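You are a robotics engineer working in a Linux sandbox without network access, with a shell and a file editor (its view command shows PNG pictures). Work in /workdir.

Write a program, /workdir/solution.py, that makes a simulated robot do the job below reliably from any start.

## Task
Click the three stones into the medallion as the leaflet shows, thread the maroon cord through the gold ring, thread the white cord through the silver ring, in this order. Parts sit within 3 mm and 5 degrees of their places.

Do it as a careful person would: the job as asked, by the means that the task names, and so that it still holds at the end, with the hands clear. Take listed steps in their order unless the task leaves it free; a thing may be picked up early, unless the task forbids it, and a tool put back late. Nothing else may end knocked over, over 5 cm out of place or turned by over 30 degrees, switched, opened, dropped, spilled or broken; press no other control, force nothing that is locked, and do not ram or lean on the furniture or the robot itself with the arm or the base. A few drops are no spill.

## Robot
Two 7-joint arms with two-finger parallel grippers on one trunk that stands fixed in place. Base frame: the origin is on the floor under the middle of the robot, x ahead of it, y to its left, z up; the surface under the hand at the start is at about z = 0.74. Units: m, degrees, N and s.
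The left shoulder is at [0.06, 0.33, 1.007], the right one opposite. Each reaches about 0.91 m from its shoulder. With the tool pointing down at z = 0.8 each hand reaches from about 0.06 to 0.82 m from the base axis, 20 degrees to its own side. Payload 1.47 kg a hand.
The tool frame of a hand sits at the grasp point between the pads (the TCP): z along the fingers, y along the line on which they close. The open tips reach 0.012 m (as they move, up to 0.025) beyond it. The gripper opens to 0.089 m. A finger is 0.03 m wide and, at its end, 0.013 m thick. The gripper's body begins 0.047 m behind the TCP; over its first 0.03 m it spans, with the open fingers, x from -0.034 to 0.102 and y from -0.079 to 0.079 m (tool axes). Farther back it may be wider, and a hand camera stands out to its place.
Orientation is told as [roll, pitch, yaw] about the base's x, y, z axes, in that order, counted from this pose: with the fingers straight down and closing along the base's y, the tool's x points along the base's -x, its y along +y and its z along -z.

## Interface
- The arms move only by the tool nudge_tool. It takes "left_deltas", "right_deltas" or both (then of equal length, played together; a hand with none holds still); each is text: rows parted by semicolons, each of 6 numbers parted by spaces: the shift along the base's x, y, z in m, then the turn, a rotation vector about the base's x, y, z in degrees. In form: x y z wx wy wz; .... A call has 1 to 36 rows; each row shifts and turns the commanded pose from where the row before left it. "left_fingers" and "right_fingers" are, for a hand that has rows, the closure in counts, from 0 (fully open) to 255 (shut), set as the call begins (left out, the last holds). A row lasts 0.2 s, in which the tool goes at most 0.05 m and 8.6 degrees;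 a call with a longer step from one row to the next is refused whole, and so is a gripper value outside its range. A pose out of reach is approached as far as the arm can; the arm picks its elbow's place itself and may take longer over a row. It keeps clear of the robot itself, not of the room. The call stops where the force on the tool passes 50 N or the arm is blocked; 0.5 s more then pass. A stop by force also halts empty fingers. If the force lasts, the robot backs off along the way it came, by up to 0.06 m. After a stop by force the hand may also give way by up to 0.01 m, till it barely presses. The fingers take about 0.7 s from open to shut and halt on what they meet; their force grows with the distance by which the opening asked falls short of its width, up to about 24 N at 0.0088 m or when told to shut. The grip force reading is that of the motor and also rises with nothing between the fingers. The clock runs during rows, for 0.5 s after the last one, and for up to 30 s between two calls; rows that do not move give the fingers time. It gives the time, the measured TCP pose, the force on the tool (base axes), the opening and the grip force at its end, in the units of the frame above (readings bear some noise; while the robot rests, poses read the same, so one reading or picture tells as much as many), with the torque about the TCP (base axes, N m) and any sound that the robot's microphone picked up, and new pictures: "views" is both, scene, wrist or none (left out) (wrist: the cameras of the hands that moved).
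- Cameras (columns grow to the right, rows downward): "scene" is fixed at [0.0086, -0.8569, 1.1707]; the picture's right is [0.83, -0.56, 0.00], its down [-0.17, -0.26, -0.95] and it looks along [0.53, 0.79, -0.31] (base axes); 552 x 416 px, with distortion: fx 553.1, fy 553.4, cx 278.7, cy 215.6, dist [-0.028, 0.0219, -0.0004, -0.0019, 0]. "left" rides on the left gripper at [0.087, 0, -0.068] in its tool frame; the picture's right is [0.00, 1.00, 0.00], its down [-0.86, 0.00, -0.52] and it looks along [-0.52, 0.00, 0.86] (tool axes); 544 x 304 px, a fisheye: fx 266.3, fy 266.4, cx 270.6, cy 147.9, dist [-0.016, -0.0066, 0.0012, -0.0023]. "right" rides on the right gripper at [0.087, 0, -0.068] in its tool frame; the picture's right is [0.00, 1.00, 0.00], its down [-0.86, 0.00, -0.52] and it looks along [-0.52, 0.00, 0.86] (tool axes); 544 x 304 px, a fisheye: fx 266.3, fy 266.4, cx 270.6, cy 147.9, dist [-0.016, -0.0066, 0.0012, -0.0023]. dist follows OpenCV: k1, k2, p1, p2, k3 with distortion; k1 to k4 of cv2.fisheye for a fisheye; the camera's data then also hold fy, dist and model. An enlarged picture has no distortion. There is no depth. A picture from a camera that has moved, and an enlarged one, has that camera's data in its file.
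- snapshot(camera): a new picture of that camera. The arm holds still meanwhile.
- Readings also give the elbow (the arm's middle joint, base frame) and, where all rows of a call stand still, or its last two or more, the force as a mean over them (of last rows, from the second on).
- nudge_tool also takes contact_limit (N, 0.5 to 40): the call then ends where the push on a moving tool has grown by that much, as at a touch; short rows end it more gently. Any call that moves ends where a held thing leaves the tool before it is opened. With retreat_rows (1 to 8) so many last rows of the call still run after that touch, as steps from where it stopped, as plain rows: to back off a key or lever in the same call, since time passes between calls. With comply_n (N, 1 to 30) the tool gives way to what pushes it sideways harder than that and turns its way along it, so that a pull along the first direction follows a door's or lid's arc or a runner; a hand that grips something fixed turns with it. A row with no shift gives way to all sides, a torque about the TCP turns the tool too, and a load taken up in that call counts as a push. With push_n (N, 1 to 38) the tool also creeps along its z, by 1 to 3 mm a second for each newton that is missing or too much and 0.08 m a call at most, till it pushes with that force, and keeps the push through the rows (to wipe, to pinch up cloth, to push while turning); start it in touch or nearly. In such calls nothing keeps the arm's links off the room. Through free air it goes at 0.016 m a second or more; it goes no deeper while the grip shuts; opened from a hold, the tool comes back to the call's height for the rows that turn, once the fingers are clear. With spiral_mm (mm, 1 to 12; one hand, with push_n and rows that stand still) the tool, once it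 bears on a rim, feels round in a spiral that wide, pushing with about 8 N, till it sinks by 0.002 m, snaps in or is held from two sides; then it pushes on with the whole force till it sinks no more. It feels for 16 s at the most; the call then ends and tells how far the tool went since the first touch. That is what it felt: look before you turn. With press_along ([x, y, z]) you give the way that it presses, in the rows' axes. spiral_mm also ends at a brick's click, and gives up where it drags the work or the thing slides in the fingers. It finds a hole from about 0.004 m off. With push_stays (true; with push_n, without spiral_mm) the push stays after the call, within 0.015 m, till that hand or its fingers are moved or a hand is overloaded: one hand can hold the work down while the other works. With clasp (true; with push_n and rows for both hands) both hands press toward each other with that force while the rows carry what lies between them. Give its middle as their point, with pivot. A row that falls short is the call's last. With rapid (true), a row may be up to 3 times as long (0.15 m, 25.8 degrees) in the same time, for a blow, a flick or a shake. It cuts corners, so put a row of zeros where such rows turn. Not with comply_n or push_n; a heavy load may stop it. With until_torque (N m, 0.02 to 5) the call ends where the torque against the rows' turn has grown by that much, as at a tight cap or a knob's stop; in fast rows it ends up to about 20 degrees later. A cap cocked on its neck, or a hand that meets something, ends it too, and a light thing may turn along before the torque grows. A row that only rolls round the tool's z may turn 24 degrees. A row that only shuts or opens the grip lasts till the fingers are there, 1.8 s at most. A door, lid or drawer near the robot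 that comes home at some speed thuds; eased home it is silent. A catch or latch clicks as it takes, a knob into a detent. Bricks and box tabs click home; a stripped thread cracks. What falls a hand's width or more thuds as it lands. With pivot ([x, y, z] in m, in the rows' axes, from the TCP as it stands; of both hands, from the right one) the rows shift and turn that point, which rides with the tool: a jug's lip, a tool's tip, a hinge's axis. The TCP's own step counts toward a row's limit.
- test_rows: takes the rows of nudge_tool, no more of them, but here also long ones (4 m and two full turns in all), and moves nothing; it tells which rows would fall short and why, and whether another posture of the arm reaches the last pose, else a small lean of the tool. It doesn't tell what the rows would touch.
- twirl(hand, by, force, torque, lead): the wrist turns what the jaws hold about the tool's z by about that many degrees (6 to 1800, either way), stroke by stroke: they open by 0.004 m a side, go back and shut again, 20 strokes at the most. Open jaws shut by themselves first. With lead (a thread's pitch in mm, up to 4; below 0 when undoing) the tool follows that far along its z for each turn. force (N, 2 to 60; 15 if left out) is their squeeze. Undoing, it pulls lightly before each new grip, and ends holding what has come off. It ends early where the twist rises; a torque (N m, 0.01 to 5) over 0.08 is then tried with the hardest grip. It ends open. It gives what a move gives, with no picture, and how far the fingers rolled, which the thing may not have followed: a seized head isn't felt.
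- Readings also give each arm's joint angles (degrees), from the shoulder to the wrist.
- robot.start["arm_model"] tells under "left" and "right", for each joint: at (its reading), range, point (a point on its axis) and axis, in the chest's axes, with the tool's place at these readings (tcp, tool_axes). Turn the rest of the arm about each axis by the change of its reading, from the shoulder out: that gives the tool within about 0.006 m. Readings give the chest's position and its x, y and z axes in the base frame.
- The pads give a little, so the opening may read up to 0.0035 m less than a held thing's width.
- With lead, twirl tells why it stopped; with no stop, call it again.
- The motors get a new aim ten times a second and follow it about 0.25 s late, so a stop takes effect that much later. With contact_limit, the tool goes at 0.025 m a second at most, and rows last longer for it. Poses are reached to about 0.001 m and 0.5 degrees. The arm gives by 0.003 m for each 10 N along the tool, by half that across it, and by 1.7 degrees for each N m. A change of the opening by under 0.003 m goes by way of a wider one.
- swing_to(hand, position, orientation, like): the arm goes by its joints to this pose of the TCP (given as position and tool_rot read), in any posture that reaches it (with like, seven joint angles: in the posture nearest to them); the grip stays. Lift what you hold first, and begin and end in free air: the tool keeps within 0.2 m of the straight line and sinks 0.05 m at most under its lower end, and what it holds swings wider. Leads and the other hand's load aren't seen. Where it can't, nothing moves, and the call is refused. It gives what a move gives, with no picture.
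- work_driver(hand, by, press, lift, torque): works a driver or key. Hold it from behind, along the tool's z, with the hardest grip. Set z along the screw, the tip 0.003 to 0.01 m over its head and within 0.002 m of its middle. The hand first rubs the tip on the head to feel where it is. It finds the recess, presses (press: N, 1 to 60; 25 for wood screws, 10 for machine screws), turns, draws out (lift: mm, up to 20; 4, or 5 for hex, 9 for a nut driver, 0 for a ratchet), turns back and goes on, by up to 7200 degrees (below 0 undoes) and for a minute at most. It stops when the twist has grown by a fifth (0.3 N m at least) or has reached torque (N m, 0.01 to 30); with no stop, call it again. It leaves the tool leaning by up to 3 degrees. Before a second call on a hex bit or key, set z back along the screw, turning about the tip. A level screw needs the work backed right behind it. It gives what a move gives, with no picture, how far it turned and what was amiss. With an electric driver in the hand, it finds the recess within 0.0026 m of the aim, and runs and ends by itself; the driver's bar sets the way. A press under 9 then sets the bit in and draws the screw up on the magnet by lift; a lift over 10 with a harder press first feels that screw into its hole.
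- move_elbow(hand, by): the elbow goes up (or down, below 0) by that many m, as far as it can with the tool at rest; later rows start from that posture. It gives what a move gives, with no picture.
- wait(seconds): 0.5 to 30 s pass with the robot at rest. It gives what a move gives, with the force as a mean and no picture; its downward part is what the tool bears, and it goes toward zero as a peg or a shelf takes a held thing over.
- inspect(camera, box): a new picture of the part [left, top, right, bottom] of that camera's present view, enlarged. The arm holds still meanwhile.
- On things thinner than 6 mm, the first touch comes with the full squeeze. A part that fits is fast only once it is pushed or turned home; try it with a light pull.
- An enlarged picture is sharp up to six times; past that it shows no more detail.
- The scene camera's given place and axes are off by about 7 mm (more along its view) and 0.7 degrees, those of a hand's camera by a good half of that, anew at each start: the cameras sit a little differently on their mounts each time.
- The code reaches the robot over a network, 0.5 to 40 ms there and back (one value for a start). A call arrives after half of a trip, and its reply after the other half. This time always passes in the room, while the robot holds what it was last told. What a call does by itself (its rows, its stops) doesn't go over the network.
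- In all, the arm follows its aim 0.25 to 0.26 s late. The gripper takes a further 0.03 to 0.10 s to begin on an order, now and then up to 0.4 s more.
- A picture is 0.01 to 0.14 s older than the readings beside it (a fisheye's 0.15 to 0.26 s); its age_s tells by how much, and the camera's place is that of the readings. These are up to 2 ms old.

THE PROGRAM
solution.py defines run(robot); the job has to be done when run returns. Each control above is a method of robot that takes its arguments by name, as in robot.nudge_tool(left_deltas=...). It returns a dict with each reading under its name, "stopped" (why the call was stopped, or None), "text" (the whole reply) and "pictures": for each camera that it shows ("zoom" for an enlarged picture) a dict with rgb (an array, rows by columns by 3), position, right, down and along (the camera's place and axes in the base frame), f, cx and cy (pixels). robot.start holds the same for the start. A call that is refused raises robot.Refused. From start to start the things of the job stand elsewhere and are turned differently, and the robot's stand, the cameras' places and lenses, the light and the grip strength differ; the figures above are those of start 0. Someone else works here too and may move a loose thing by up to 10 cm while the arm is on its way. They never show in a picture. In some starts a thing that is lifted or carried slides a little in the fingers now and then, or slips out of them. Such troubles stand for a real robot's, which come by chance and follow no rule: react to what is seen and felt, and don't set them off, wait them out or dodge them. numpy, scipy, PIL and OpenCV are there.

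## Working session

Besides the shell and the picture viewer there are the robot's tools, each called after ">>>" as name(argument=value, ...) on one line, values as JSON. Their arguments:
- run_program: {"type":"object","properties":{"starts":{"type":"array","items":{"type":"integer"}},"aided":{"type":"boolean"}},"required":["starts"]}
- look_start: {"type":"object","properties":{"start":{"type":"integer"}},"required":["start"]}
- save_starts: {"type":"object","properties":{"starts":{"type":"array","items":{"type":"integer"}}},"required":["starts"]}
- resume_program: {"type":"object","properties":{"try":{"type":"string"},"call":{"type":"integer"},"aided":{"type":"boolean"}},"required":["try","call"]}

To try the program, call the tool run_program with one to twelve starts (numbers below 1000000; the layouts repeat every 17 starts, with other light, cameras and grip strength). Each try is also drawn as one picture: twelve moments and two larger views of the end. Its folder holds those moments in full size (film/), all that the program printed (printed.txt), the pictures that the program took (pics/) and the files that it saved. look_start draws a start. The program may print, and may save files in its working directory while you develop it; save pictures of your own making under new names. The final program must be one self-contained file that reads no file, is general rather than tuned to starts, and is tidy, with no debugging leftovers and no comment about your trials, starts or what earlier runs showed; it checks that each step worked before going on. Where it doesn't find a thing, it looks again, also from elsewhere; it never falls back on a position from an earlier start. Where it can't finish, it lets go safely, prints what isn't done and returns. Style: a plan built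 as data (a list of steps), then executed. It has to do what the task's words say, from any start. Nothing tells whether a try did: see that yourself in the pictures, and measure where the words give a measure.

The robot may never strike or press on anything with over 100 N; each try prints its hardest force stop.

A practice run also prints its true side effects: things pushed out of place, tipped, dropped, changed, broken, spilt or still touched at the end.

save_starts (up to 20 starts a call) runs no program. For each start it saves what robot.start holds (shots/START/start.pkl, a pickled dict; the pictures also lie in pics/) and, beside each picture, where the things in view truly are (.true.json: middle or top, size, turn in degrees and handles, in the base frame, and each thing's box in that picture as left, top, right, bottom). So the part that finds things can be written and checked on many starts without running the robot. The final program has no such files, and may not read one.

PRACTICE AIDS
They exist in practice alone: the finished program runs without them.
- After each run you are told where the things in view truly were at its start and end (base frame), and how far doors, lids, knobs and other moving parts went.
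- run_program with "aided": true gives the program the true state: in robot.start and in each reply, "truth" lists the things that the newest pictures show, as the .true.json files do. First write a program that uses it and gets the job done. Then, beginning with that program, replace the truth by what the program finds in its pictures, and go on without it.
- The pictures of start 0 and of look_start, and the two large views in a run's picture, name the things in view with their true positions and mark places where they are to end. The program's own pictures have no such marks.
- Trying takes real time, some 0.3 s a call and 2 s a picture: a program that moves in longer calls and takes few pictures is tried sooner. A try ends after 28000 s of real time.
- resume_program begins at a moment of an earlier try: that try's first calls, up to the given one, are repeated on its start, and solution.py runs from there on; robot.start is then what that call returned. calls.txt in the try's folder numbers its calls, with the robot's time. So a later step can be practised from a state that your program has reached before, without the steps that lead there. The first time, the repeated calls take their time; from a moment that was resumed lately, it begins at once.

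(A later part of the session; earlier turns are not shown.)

View /tmp/a1.png

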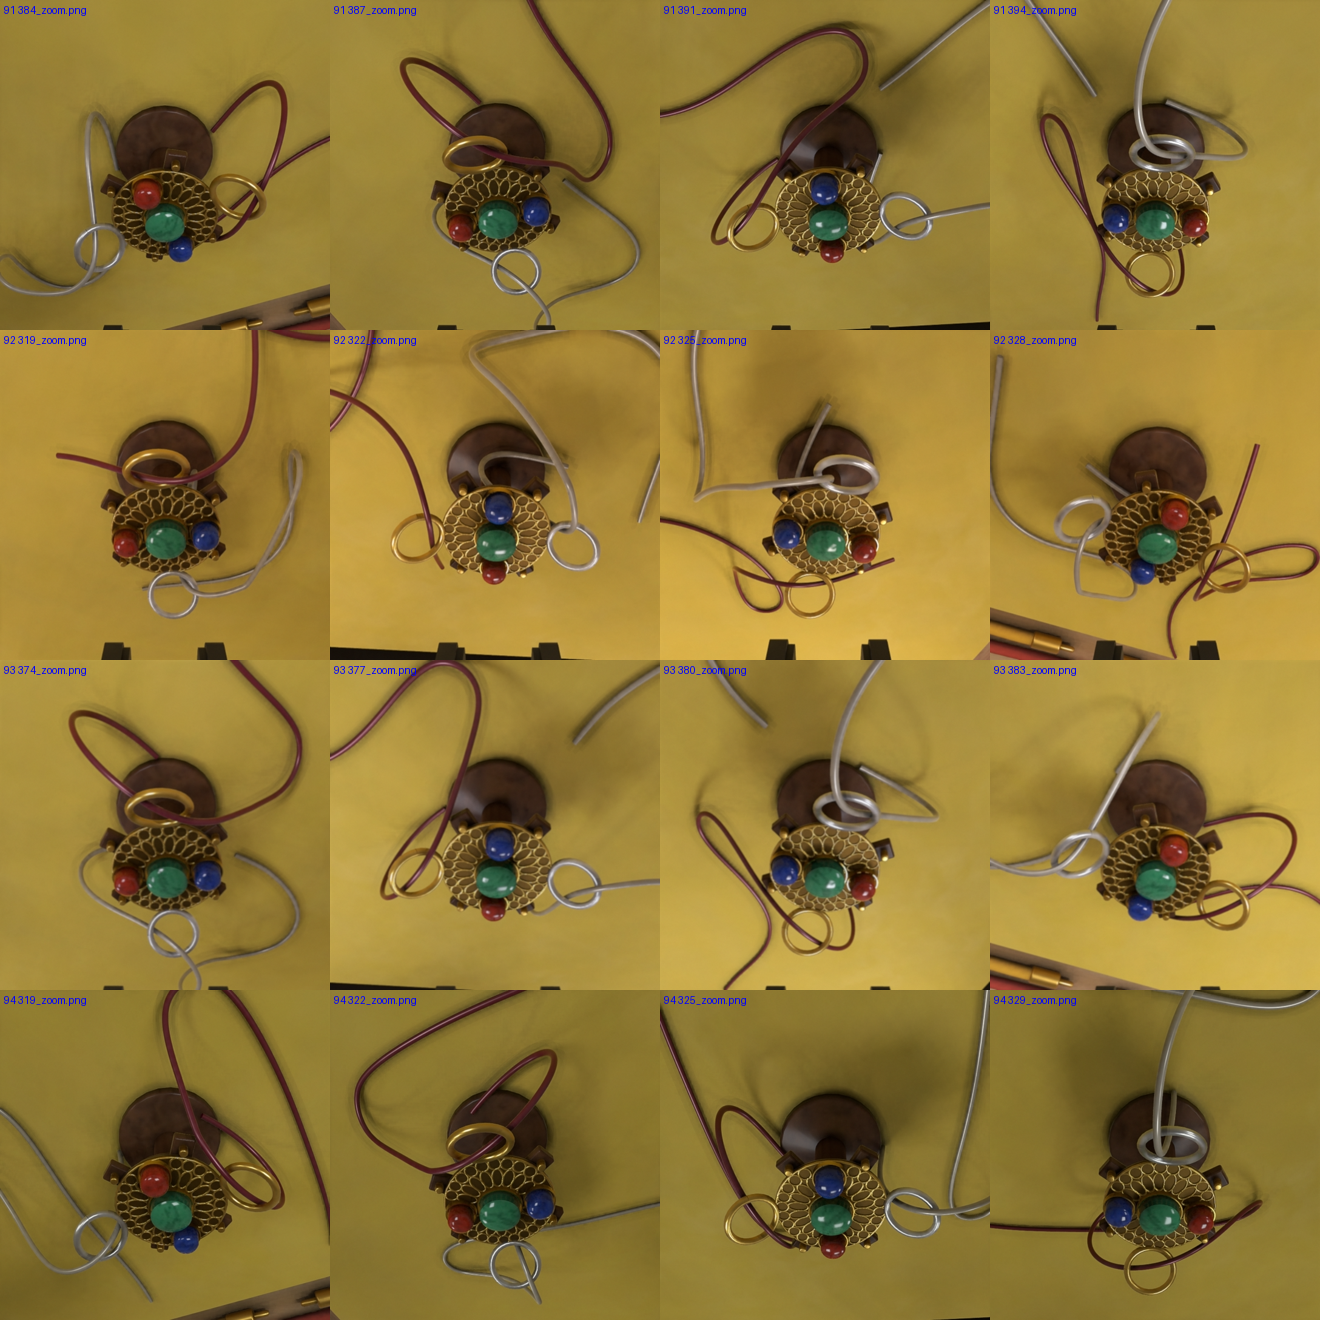

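View /tmp/a2.png

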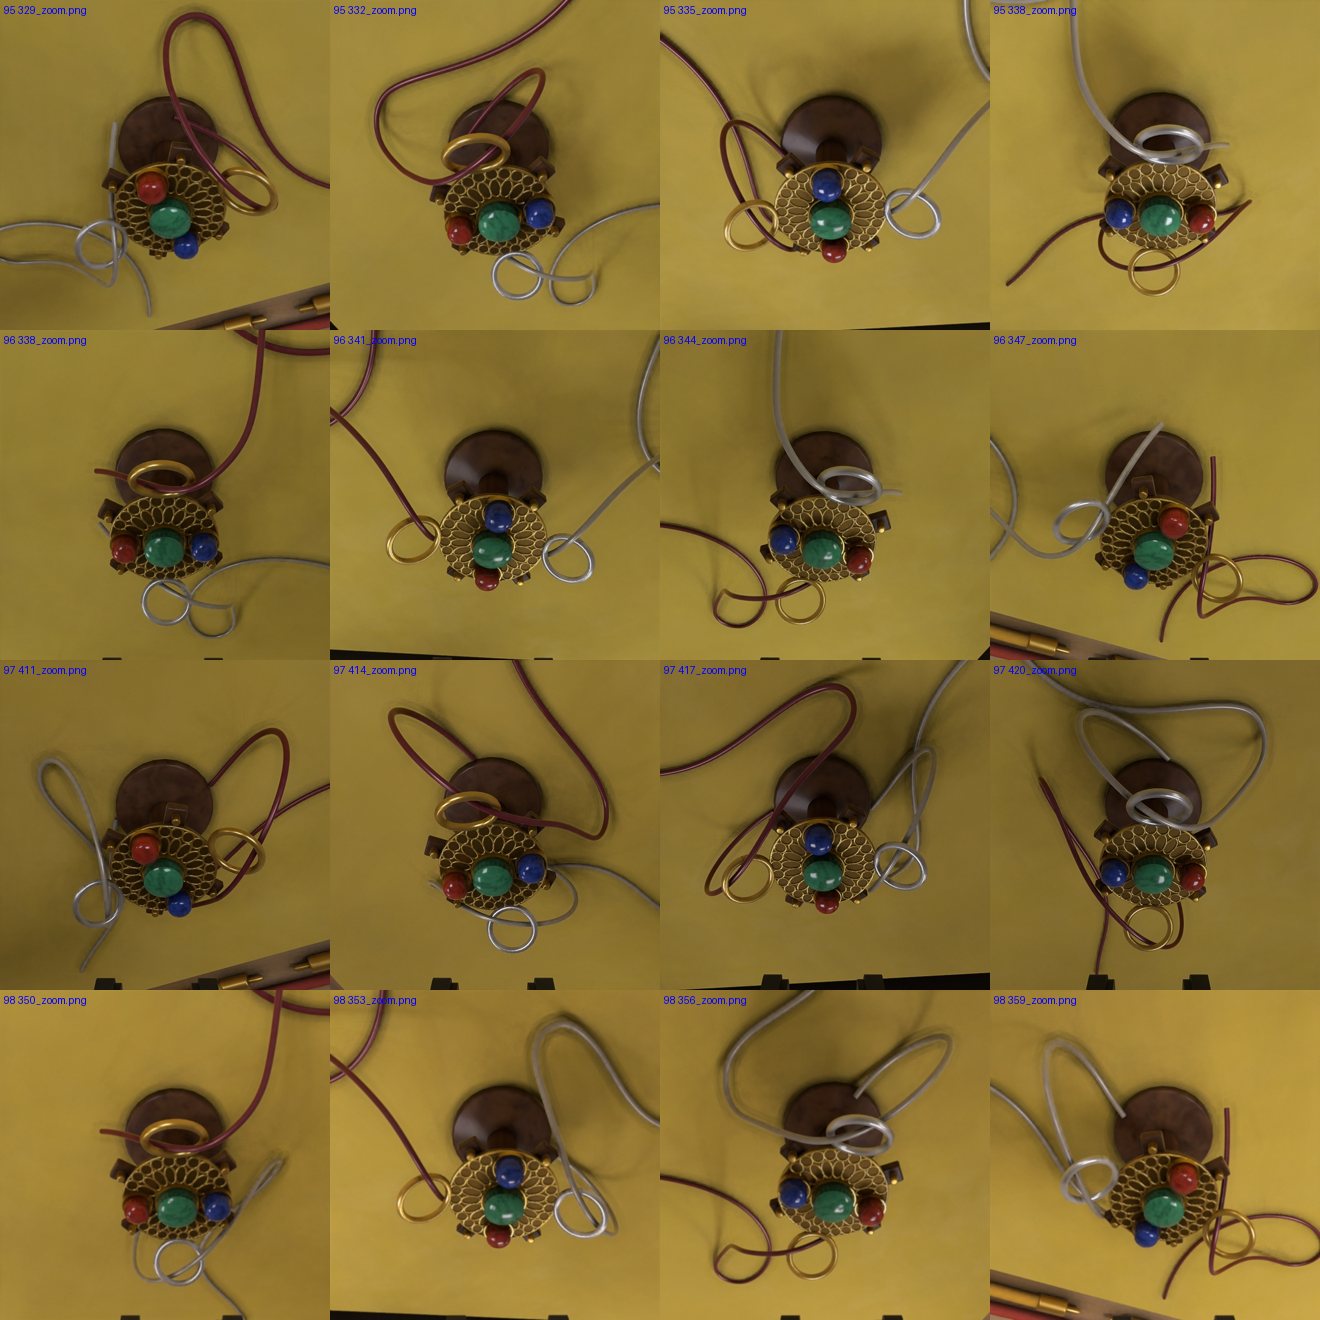

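View /tmp/a3.png

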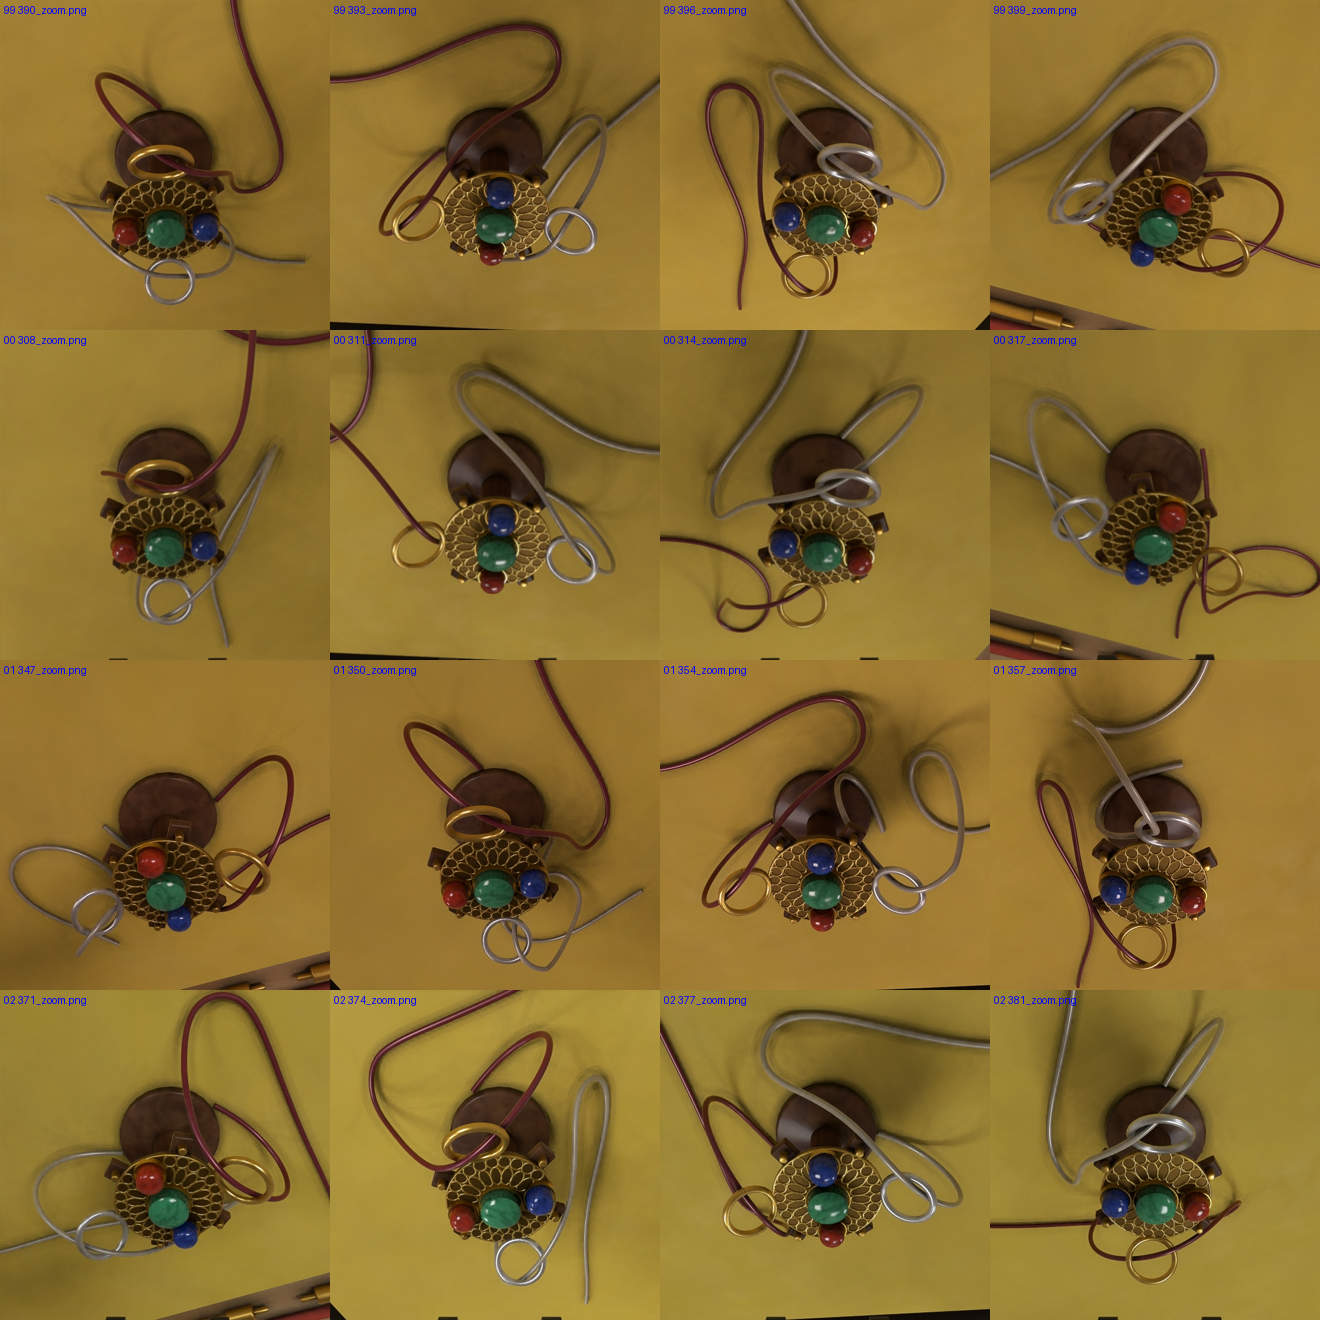

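>>> run_program(starts=[103,104,105,106,107,108,109,110,111,112,113,114])

```text
start 103: the program ran to its end; ended at 449 s after 291 calls; force stops 0; side effects: none; picture: runs/037_start103/film.png
truly, at the start (base frame, m): green stone middle [0.264, -0.223, 0.757], turned 143.0 degrees; red stone middle [0.232, -0.036, 0.757], turned 54.0 degrees; blue stone middle [0.261, -0.115, 0.757], turned -101.0 degrees; maroon cord middle [0.394, 0.144, 0.753]; gold ring top [0.395, -0.056, 0.821], turned 0.0 degrees; white cord middle [0.394, -0.332, 0.753]; silver ring top [0.395, -0.134, 0.821], turned -180.0 degrees; gold medallion middle [0.395, -0.095, 0.821], turned -90.0 degrees; yellow work board middle [0.385, -0.095, 0.778], turned -90.0 degrees; blue rope middle [0.598, 0.075, 0.747]; blue rope brass end middle [0.598, 0.188, 0.748], turned -1.0 degrees; yellow rope middle [0.598, -0.265, 0.747]; red rope brass end middle [0.628, 0.108, 0.748], turned -1.0 degrees; blue rope brass end middle [0.598, -0.038, 0.748], turned 178.0 degrees; red rope brass end middle [0.628, -0.298, 0.748], turned 178.0 degrees; yellow rope brass end middle [0.598, -0.423, 0.748], turned 178.0 degrees
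truly, at the end (base frame, m): green stone middle [0.396, -0.095, 0.82], turned -166.0 degrees; red stone middle [0.376, -0.095, 0.82], turned -76.0 degrees; blue stone middle [0.416, -0.095, 0.82], turned -50.0 degrees; maroon cord middle [0.433, -0.013, 0.772]; gold ring top [0.396, -0.056, 0.821], turned 0.0 degrees; white cord middle [0.423, -0.159, 0.773]; silver ring top [0.396, -0.134, 0.821], turned 180.0 degrees; blue napkin middle [0.332, -0.717, 0.754]; yellow rope brass end middle [0.598, -0.423, 0.748], turned 178.0 degrees; red tea towel middle [0.542, -0.704, 0.756]
The job is done.

start 104: the program ran to its end; ended at 579 s after 363 calls; force stops 0; side effects: none; picture: runs/037_start104/film.png
truly, at the start (base frame, m): green stone middle [0.241, -0.115, 0.757], turned 124.0 degrees; red stone middle [0.332, -0.073, 0.757], turned 28.0 degrees; blue stone middle [0.248, 0.139, 0.757], turned 166.0 degrees; maroon cord middle [0.394, 0.244, 0.753]; gold ring top [0.395, 0.044, 0.821], turned 0.0 degrees; white cord middle [0.394, -0.232, 0.753]; silver ring top [0.395, -0.034, 0.821], turned -180.0 degrees; gold medallion middle [0.395, 0.005, 0.821], turned -90.0 degrees; blue rope middle [0.598, 0.175, 0.747]; blue rope brass end middle [0.598, 0.288, 0.748], turned -1.0 degrees; yellow work board middle [0.385, 0.005, 0.778], turned -90.0 degrees; red rope brass end middle [0.628, 0.208, 0.748], turned -1.0 degrees; blue rope brass end middle [0.598, 0.062, 0.748], turned 178.0 degrees; yellow rope brass end middle [0.598, -0.007, 0.748], turned -1.0 degrees; red rope middle [0.628, 0.005, 0.746]
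truly, at the end (base frame, m): green stone middle [0.396, 0.005, 0.82], turned 170.0 degrees; red stone middle [0.376, 0.006, 0.82], turned 21.0 degrees; blue stone middle [0.416, 0.004, 0.82], turned 112.0 degrees; maroon cord middle [0.424, 0.061, 0.774]; gold ring top [0.398, 0.044, 0.821], turned -3.0 degrees; white cord middle [0.42, -0.072, 0.774]; silver ring top [0.394, -0.034, 0.821], turned 177.0 degrees; blue napkin middle [0.332, -0.617, 0.754]; red tea towel middle [0.541, -0.604, 0.756]; yellow rope brass end middle [0.598, -0.323, 0.748], turned 178.0 degrees
Trying to thread the white cord through the silver ring: it slipped out of the fingers.
Trying to thread the white cord through the silver ring: no end of the cord lay free.
Trying to thread the white cord through the silver ring: it slipped out of the fingers.
The job is done.

start 105: the program ran to its end; ended at 470 s after 307 calls; force stops 0; side effects: none; picture: runs/037_start105/film.png
truly, at the start (base frame, m): green stone middle [0.286, -0.138, 0.757], turned 16.0 degrees; red stone middle [0.241, -0.022, 0.757], turned 5.0 degrees; blue stone middle [0.334, -0.072, 0.757], turned -177.0 degrees; maroon cord middle [0.394, 0.244, 0.753]; gold ring top [0.395, 0.044, 0.821], turned 0.0 degrees; white cord middle [0.394, -0.232, 0.753]; silver ring top [0.395, -0.034, 0.821], turned -180.0 degrees; gold medallion middle [0.395, 0.005, 0.821], turned -90.0 degrees; yellow rope middle [0.598, -0.165, 0.747]; yellow rope brass end middle [0.598, -0.323, 0.748], turned 178.0 degrees; red rope brass end middle [0.628, -0.198, 0.748], turned 178.0 degrees; yellow work board middle [0.385, 0.005, 0.778], turned -90.0 degrees; yellow rope brass end middle [0.598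, -0.007, 0.748], turned -1.0 degrees; red rope middle [0.628, 0.005, 0.746]
truly, at the end (base frame, m): green stone middle [0.395, 0.004, 0.82], turned -34.0 degrees; red stone middle [0.375, 0.004, 0.82], turned -132.0 degrees; blue stone middle [0.415, 0.004, 0.82], turned -70.0 degrees; maroon cord middle [0.41, 0.082, 0.773]; gold ring top [0.395, 0.043, 0.821], turned 0.0 degrees; white cord middle [0.435, -0.079, 0.772]; silver ring top [0.395, -0.035, 0.821], turned 180.0 degrees; blue napkin middle [0.332, -0.617, 0.754]; red tea towel middle [0.542, -0.604, 0.756]; yellow rope brass end middle [0.598, -0.323, 0.748], turned 178.0 degrees
Trying to click in the green stone: the stone does not stand where it was seen.
The job is done.

start 106: the program ran to its end; ended at 841 s after 518 calls; force stops 0; side effects: none; picture: runs/037_start106/film.png
truly, at the start (base frame, m): green stone middle [0.278, -0.168, 0.757], turned -105.0 degrees; red stone middle [0.341, -0.024, 0.757], turned -39.0 degrees; blue stone middle [0.309, 0.179, 0.757], turned 36.0 degrees; maroon cord middle [0.394, 0.194, 0.753]; gold ring top [0.395, -0.006, 0.821], turned 0.0 degrees; white cord middle [0.394, -0.282, 0.753]; silver ring top [0.395, -0.084, 0.821], turned -180.0 degrees; gold medallion middle [0.395, -0.045, 0.821], turned -90.0 degrees; yellow work board middle [0.385, -0.045, 0.778], turned -90.0 degrees; yellow rope middle [0.598, -0.215, 0.747]; yellow rope brass end middle [0.598, -0.373, 0.748], turned 178.0 degrees; red rope brass end middle [0.628, -0.248, 0.748], turned 178.0 degrees
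truly, at the end (base frame, m): green stone middle [0.395, -0.046, 0.82], turned -46.0 degrees; red stone middle [0.375, -0.045, 0.82], turned 16.0 degrees; blue stone middle [0.415, -0.047, 0.82], turned 133.0 degrees; maroon cord middle [0.423, 0.012, 0.774]; gold ring top [0.396, -0.007, 0.821], turned -2.0 degrees; white cord middle [0.42, -0.096, 0.775]; silver ring top [0.393, -0.085, 0.821], turned 178.0 degrees; blue napkin middle [0.332, -0.667, 0.754]; red tea towel middle [0.542, -0.654, 0.756]; yellow rope brass end middle [0.598, -0.373, 0.748], turned 178.0 degrees
The red stone slipped out of the fingers.
The blue stone slipped out of the fingers.
Trying to thread the white cord through the silver ring: it slipped out of the fingers.
Trying to thread the white cord through the silver ring: it slipped out of the fingers.
Trying to thread the white cord through the silver ring: no end of the cord lay free.
The job is done.

start 107: the program ran to its end; ended at 502 s after 321 calls; force stops 0; side effects: none; picture: runs/037_start107/film.png
truly, at the start (base frame, m): green stone middle [0.354, 0.213, 0.757], turned 142.0 degrees; red stone middle [0.302, 0.042, 0.757], turned 145.0 degrees; blue stone middle [0.359, -0.116, 0.757], turned 98.0 degrees; maroon cord middle [0.394, 0.244, 0.753]; gold ring top [0.395, 0.044, 0.821], turned 0.0 degrees; white cord middle [0.394, -0.232, 0.753]; silver ring top [0.395, -0.034, 0.821], turned -180.0 degrees; gold medallion middle [0.395, 0.005, 0.821], turned -90.0 degrees; yellow work board middle [0.385, 0.005, 0.778], turned -90.0 degrees; yellow rope middle [0.598, -0.165, 0.747]; yellow rope brass end middle [0.598, -0.007, 0.748], turned -1.0 degrees
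truly, at the end (base frame, m): green stone middle [0.395, 0.004, 0.82], turned -166.0 degrees; red stone middle [0.375, 0.004, 0.82], turned -159.0 degrees; blue stone middle [0.415, 0.004, 0.82], turned 148.0 degrees; maroon cord middle [0.419, 0.061, 0.775]; gold ring top [0.394, 0.043, 0.821], turned 1.0 degrees; white cord middle [0.422, -0.062, 0.774]; silver ring top [0.395, -0.035, 0.821], turned -179.0 degrees; blue napkin middle [0.332, -0.617, 0.754]; red tea towel middle [0.541, -0.604, 0.756]; yellow rope brass end middle [0.598, -0.323, 0.748], turned 178.0 degrees
Trying to thread the white cord through the silver ring: it slipped out of the fingers.
The job is done.

start 108: the program ran to its end; ended at 428 s after 287 calls; force stops 0; side effects: none; picture: runs/037_start108/film.png
truly, at the start (base frame, m): green stone middle [0.35, 0.093, 0.757], turned 139.0 degrees; red stone middle [0.402, 0.024, 0.757], turned -99.0 degrees; blue stone middle [0.316, -0.194, 0.757], turned -174.0 degrees; maroon cord middle [0.444, 0.194, 0.753]; gold ring top [0.445, -0.006, 0.821], turned 0.0 degrees; white cord middle [0.444, -0.282, 0.753]; silver ring top [0.445, -0.084, 0.821], turned -180.0 degrees; gold medallion middle [0.445, -0.045, 0.821], turned -90.0 degrees; yellow work board middle [0.435, -0.045, 0.778], turned -90.0 degrees; yellow rope middle [0.648, -0.215, 0.747]; red rope brass end middle [0.678, -0.248, 0.748], turned 178.0 degrees; yellow rope brass end middle [0.648, -0.057, 0.748], turned -1.0 degrees; yellow rope brass end middle [0.648, -0.373, 0.748], turned 178.0 degrees; red rope middle [0.678, -0.045, 0.746]; blue rope brass end middle [0.648, 0.012, 0.748], turned 178.0 degrees
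truly, at the end (base frame, m): green stone middle [0.446, -0.045, 0.82], turned -134.0 degrees; red stone middle [0.426, -0.044, 0.82], turned -61.0 degrees; blue stone middle [0.466, -0.046, 0.82], turned 135.0 degrees; maroon cord middle [0.486, 0.037, 0.772]; gold ring top [0.447, -0.006, 0.821], turned -2.0 degrees; white cord middle [0.466, -0.105, 0.773]; silver ring top [0.444, -0.084, 0.821], turned 178.0 degrees; blue napkin middle [0.382, -0.667, 0.754]; red tea towel middle [0.592, -0.654, 0.756]
The job is done.

start 109: the program ran to its end; ended at 496 s after 306 calls; force stops 1, the hardest at 50 N; side effects: none; picture: runs/037_start109/film.png
truly, at the start (base frame, m): green stone middle [0.29, 0.051, 0.757], turned -59.0 degrees; red stone middle [0.294, -0.001, 0.757], turned -86.0 degrees; blue stone middle [0.313, -0.149, 0.757], turned -122.0 degrees; maroon cord middle [0.444, 0.244, 0.753]; gold ring top [0.445, 0.044, 0.821], turned 0.0 degrees; white cord middle [0.444, -0.232, 0.753]; silver ring top [0.445, -0.034, 0.821], turned -180.0 degrees; gold medallion middle [0.445, 0.005, 0.821], turned -90.0 degrees; yellow work board middle [0.435, 0.005, 0.778], turned -90.0 degrees; yellow rope middle [0.648, -0.165, 0.747]; yellow rope brass end middle [0.648, -0.323, 0.748], turned 178.0 degrees; red rope brass end middle [0.678, -0.198, 0.748], turned 178.0 degrees; blue rope middle [0.648, 0.175, 0.747]
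truly, at the end (base frame, m): green stone middle [0.445, 0.004, 0.82], turned -108.0 degrees; red stone middle [0.425, 0.004, 0.82], turned 139.0 degrees; blue stone middle [0.465, 0.004, 0.82], turned -165.0 degrees; maroon cord middle [0.461, 0.074, 0.772]; gold ring top [0.446, 0.043, 0.821], turned -1.0 degrees; white cord middle [0.48, -0.051, 0.772]; silver ring top [0.445, -0.035, 0.821], turned 179.0 degrees; blue napkin middle [0.382, -0.617, 0.754]; red tea towel middle [0.592, -0.604, 0.756]
Trying to thread the white cord through the silver ring: the right arm was stopped on its way.
The job is done.

start 110: the program ran to its end; ended at 435 s after 291 calls; force stops 0; side effects: none; picture: runs/037_start110/film.png
truly, at the start (base frame, m): green stone middle [0.241, 0.142, 0.757], turned -139.0 degrees; red stone middle [0.291, -0.116, 0.757], turned -109.0 degrees; blue stone middle [0.291, -0.033, 0.757], turned -6.0 degrees; maroon cord middle [0.394, 0.294, 0.753]; gold ring top [0.395, 0.094, 0.821], turned 0.0 degrees; white cord middle [0.394, -0.182, 0.753]; silver ring top [0.395, 0.016, 0.821], turned -180.0 degrees; gold medallion middle [0.395, 0.055, 0.821], turned -90.0 degrees; yellow rope middle [0.598, -0.115, 0.747]; red rope brass end middle [0.628, -0.148, 0.748], turned 178.0 degrees; yellow rope brass end middle [0.598, -0.273, 0.748], turned 178.0 degrees; yellow work board middle [0.385, 0.055, 0.778], turned -90.0 degrees; yellow rope brass end middle [0.598, 0.043, 0.748], turned -1.0 degrees; red rope middle [0.628, 0.055, 0.746]; blue rope brass end middle [0.598, 0.112, 0.748], turned 178.0 degrees
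truly, at the end (base frame, m): green stone middle [0.396, 0.055, 0.82], turned 170.0 degrees; red stone middle [0.376, 0.055, 0.82], turned 119.0 degrees; blue stone middle [0.416, 0.055, 0.82], turned 36.0 degrees; maroon cord middle [0.425, 0.107, 0.772]; gold ring top [0.396, 0.094, 0.821], turned 0.0 degrees; white cord middle [0.462, 0.012, 0.771]; silver ring top [0.396, 0.016, 0.821], turned 180.0 degrees; blue napkin middle [0.332, -0.567, 0.754]; red tea towel middle [0.542, -0.554, 0.756]; blue rope brass end middle [0.598, 0.338, 0.748], turned -1.0 degrees
The job is done.

start 111: the program ran to its end; ended at 653 s after 405 calls; force stops 0; side effects: none; picture: runs/037_start111/film.png
truly, at the start (base frame, m): green stone middle [0.328, -0.115, 0.757], turned 68.0 degrees; red stone middle [0.29, -0.109, 0.757], turned -172.0 degrees; blue stone middle [0.396, 0.11, 0.757], turned -35.0 degrees; maroon cord middle [0.444, 0.144, 0.753]; gold ring top [0.445, -0.056, 0.821], turned 0.0 degrees; white cord middle [0.444, -0.332, 0.753]; silver ring top [0.445, -0.134, 0.821], turned -180.0 degrees; gold medallion middle [0.445, -0.095, 0.821], turned -90.0 degrees; yellow work board middle [0.435, -0.095, 0.778], turned -90.0 degrees
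truly, at the end (base frame, m): green stone middle [0.446, -0.095, 0.82], turned -94.0 degrees; red stone middle [0.426, -0.094, 0.82], turned 57.0 degrees; blue stone middle [0.466, -0.095, 0.82], turned 16.0 degrees; maroon cord middle [0.479, -0.012, 0.772]; gold ring top [0.447, -0.056, 0.821], turned -1.0 degrees; white cord middle [0.478, -0.148, 0.774]; silver ring top [0.445, -0.133, 0.821], turned 179.0 degrees; blue napkin middle [0.382, -0.717, 0.754]
Trying to thread the white cord through the silver ring: it slipped out of the fingers.
Trying to thread the white cord through the silver ring: it slipped out of the fingers.
Trying to thread the white cord through the silver ring: no end of the cord lay free.
The job is done.

start 112: the program ran to its end; ended at 500 s after 323 calls; force stops 0; side effects: none; picture: runs/037_start112/film.png
truly, at the start (base frame, m): green stone middle [0.276, -0.002, 0.757], turned -102.0 degrees; red stone middle [0.257, 0.073, 0.757], turned -82.0 degrees; blue stone middle [0.296, -0.119, 0.757], turned -145.0 degrees; maroon cord middle [0.394, 0.194, 0.753]; gold ring top [0.395, -0.006, 0.821], turned 0.0 degrees; white cord middle [0.394, -0.282, 0.753]; silver ring top [0.395, -0.084, 0.821], turned -180.0 degrees; gold medallion middle [0.395, -0.045, 0.821], turned -90.0 degrees; yellow work board middle [0.385, -0.045, 0.778], turned -90.0 degrees; yellow rope middle [0.598, -0.215, 0.747]
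truly, at the end (base frame, m): green stone middle [0.396, -0.045, 0.82], turned -154.0 degrees; red stone middle [0.376, -0.045, 0.82], turned 93.0 degrees; blue stone middle [0.416, -0.045, 0.82], turned -113.0 degrees; maroon cord middle [0.405, 0.007, 0.771]; gold ring top [0.396, -0.006, 0.821], turned -1.0 degrees; white cord middle [0.435, -0.128, 0.773]; silver ring top [0.395, -0.084, 0.821], turned 179.0 degrees; blue napkin middle [0.332, -0.667, 0.754]; red tea towel middle [0.541, -0.654, 0.756]; yellow rope brass end middle [0.598, -0.373, 0.748], turned 178.0 degrees
The red stone slipped out of the fingers.
The job is done.

start 113: the program ran to its end; ended at 442 s after 289 calls; force stops 0; side effects: none; picture: runs/037_start113/film.png
truly, at the start (base frame, m): green stone middle [0.276, 0.011, 0.757], turned -17.0 degrees; red stone middle [0.267, 0.105, 0.757], turned -76.0 degrees; blue stone middle [0.371, -0.053, 0.757], turned -101.0 degrees; maroon cord middle [0.394, 0.294, 0.753]; gold ring top [0.395, 0.094, 0.821], turned 0.0 degrees; white cord middle [0.394, -0.182, 0.753]; silver ring top [0.395, 0.016, 0.821], turned -180.0 degrees; gold medallion middle [0.395, 0.055, 0.821], turned -90.0 degrees; yellow work board middle [0.385, 0.055, 0.778], turned -90.0 degrees; blue rope middle [0.598, 0.225, 0.747]; blue rope brass end middle [0.598, 0.112, 0.748], turned 178.0 degrees; red rope brass end middle [0.628, 0.258, 0.748], turned -1.0 degrees; blue rope brass end middle [0.598, 0.338, 0.748], turned -1.0 degrees; yellow rope brass end middle [0.598, 0.043, 0.748], turned -1.0 degrees; red rope middle [0.628, 0.055, 0.746]
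truly, at the end (base frame, m): green stone middle [0.395, 0.055, 0.82], turned -91.0 degrees; red stone middle [0.375, 0.056, 0.82], turned 46.0 degrees; blue stone middle [0.415, 0.053, 0.82], turned -31.0 degrees; maroon cord middle [0.425, 0.114, 0.774]; gold ring top [0.398, 0.093, 0.821], turned -4.0 degrees; white cord middle [0.42, 0.001, 0.773]; silver ring top [0.393, 0.016, 0.821], turned 176.0 degrees; blue napkin middle [0.332, -0.567, 0.754]; red tea towel middle [0.542, -0.554, 0.756]; blue rope brass end middle [0.598, 0.338, 0.748], turned -1.0 degrees
The job is done.

start 114: the program ran to its end; ended at 428 s after 286 calls; force stops 0; side effects: none; picture: runs/037_start114/film.png
truly, at the start (base frame, m): green stone middle [0.301, -0.012, 0.757], turned 65.0 degrees; red stone middle [0.3, -0.249, 0.757], turned -30.0 degrees; blue stone middle [0.352, -0.061, 0.757], turned 89.0 degrees; maroon cord middle [0.444, 0.144, 0.753]; gold ring top [0.445, -0.056, 0.821], turned 0.0 degrees; white cord middle [0.444, -0.332, 0.753]; silver ring top [0.445, -0.134, 0.821], turned -180.0 degrees; gold medallion middle [0.445, -0.095, 0.821], turned -90.0 degrees; yellow work board middle [0.435, -0.095, 0.778], turned -90.0 degrees
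truly, at the end (base frame, m): green stone middle [0.446, -0.095, 0.82], turned 112.0 degrees; red stone middle [0.426, -0.094, 0.82], turned 104.0 degrees; blue stone middle [0.466, -0.096, 0.82], turned -32.0 degrees; maroon cord middle [0.485, -0.015, 0.772]; gold ring top [0.447, -0.056, 0.821], turned -2.0 degrees; white cord middle [0.48, -0.148, 0.772]; silver ring top [0.445, -0.134, 0.821], turned 178.0 degrees; blue napkin middle [0.382, -0.717, 0.754]
The job is done.
```

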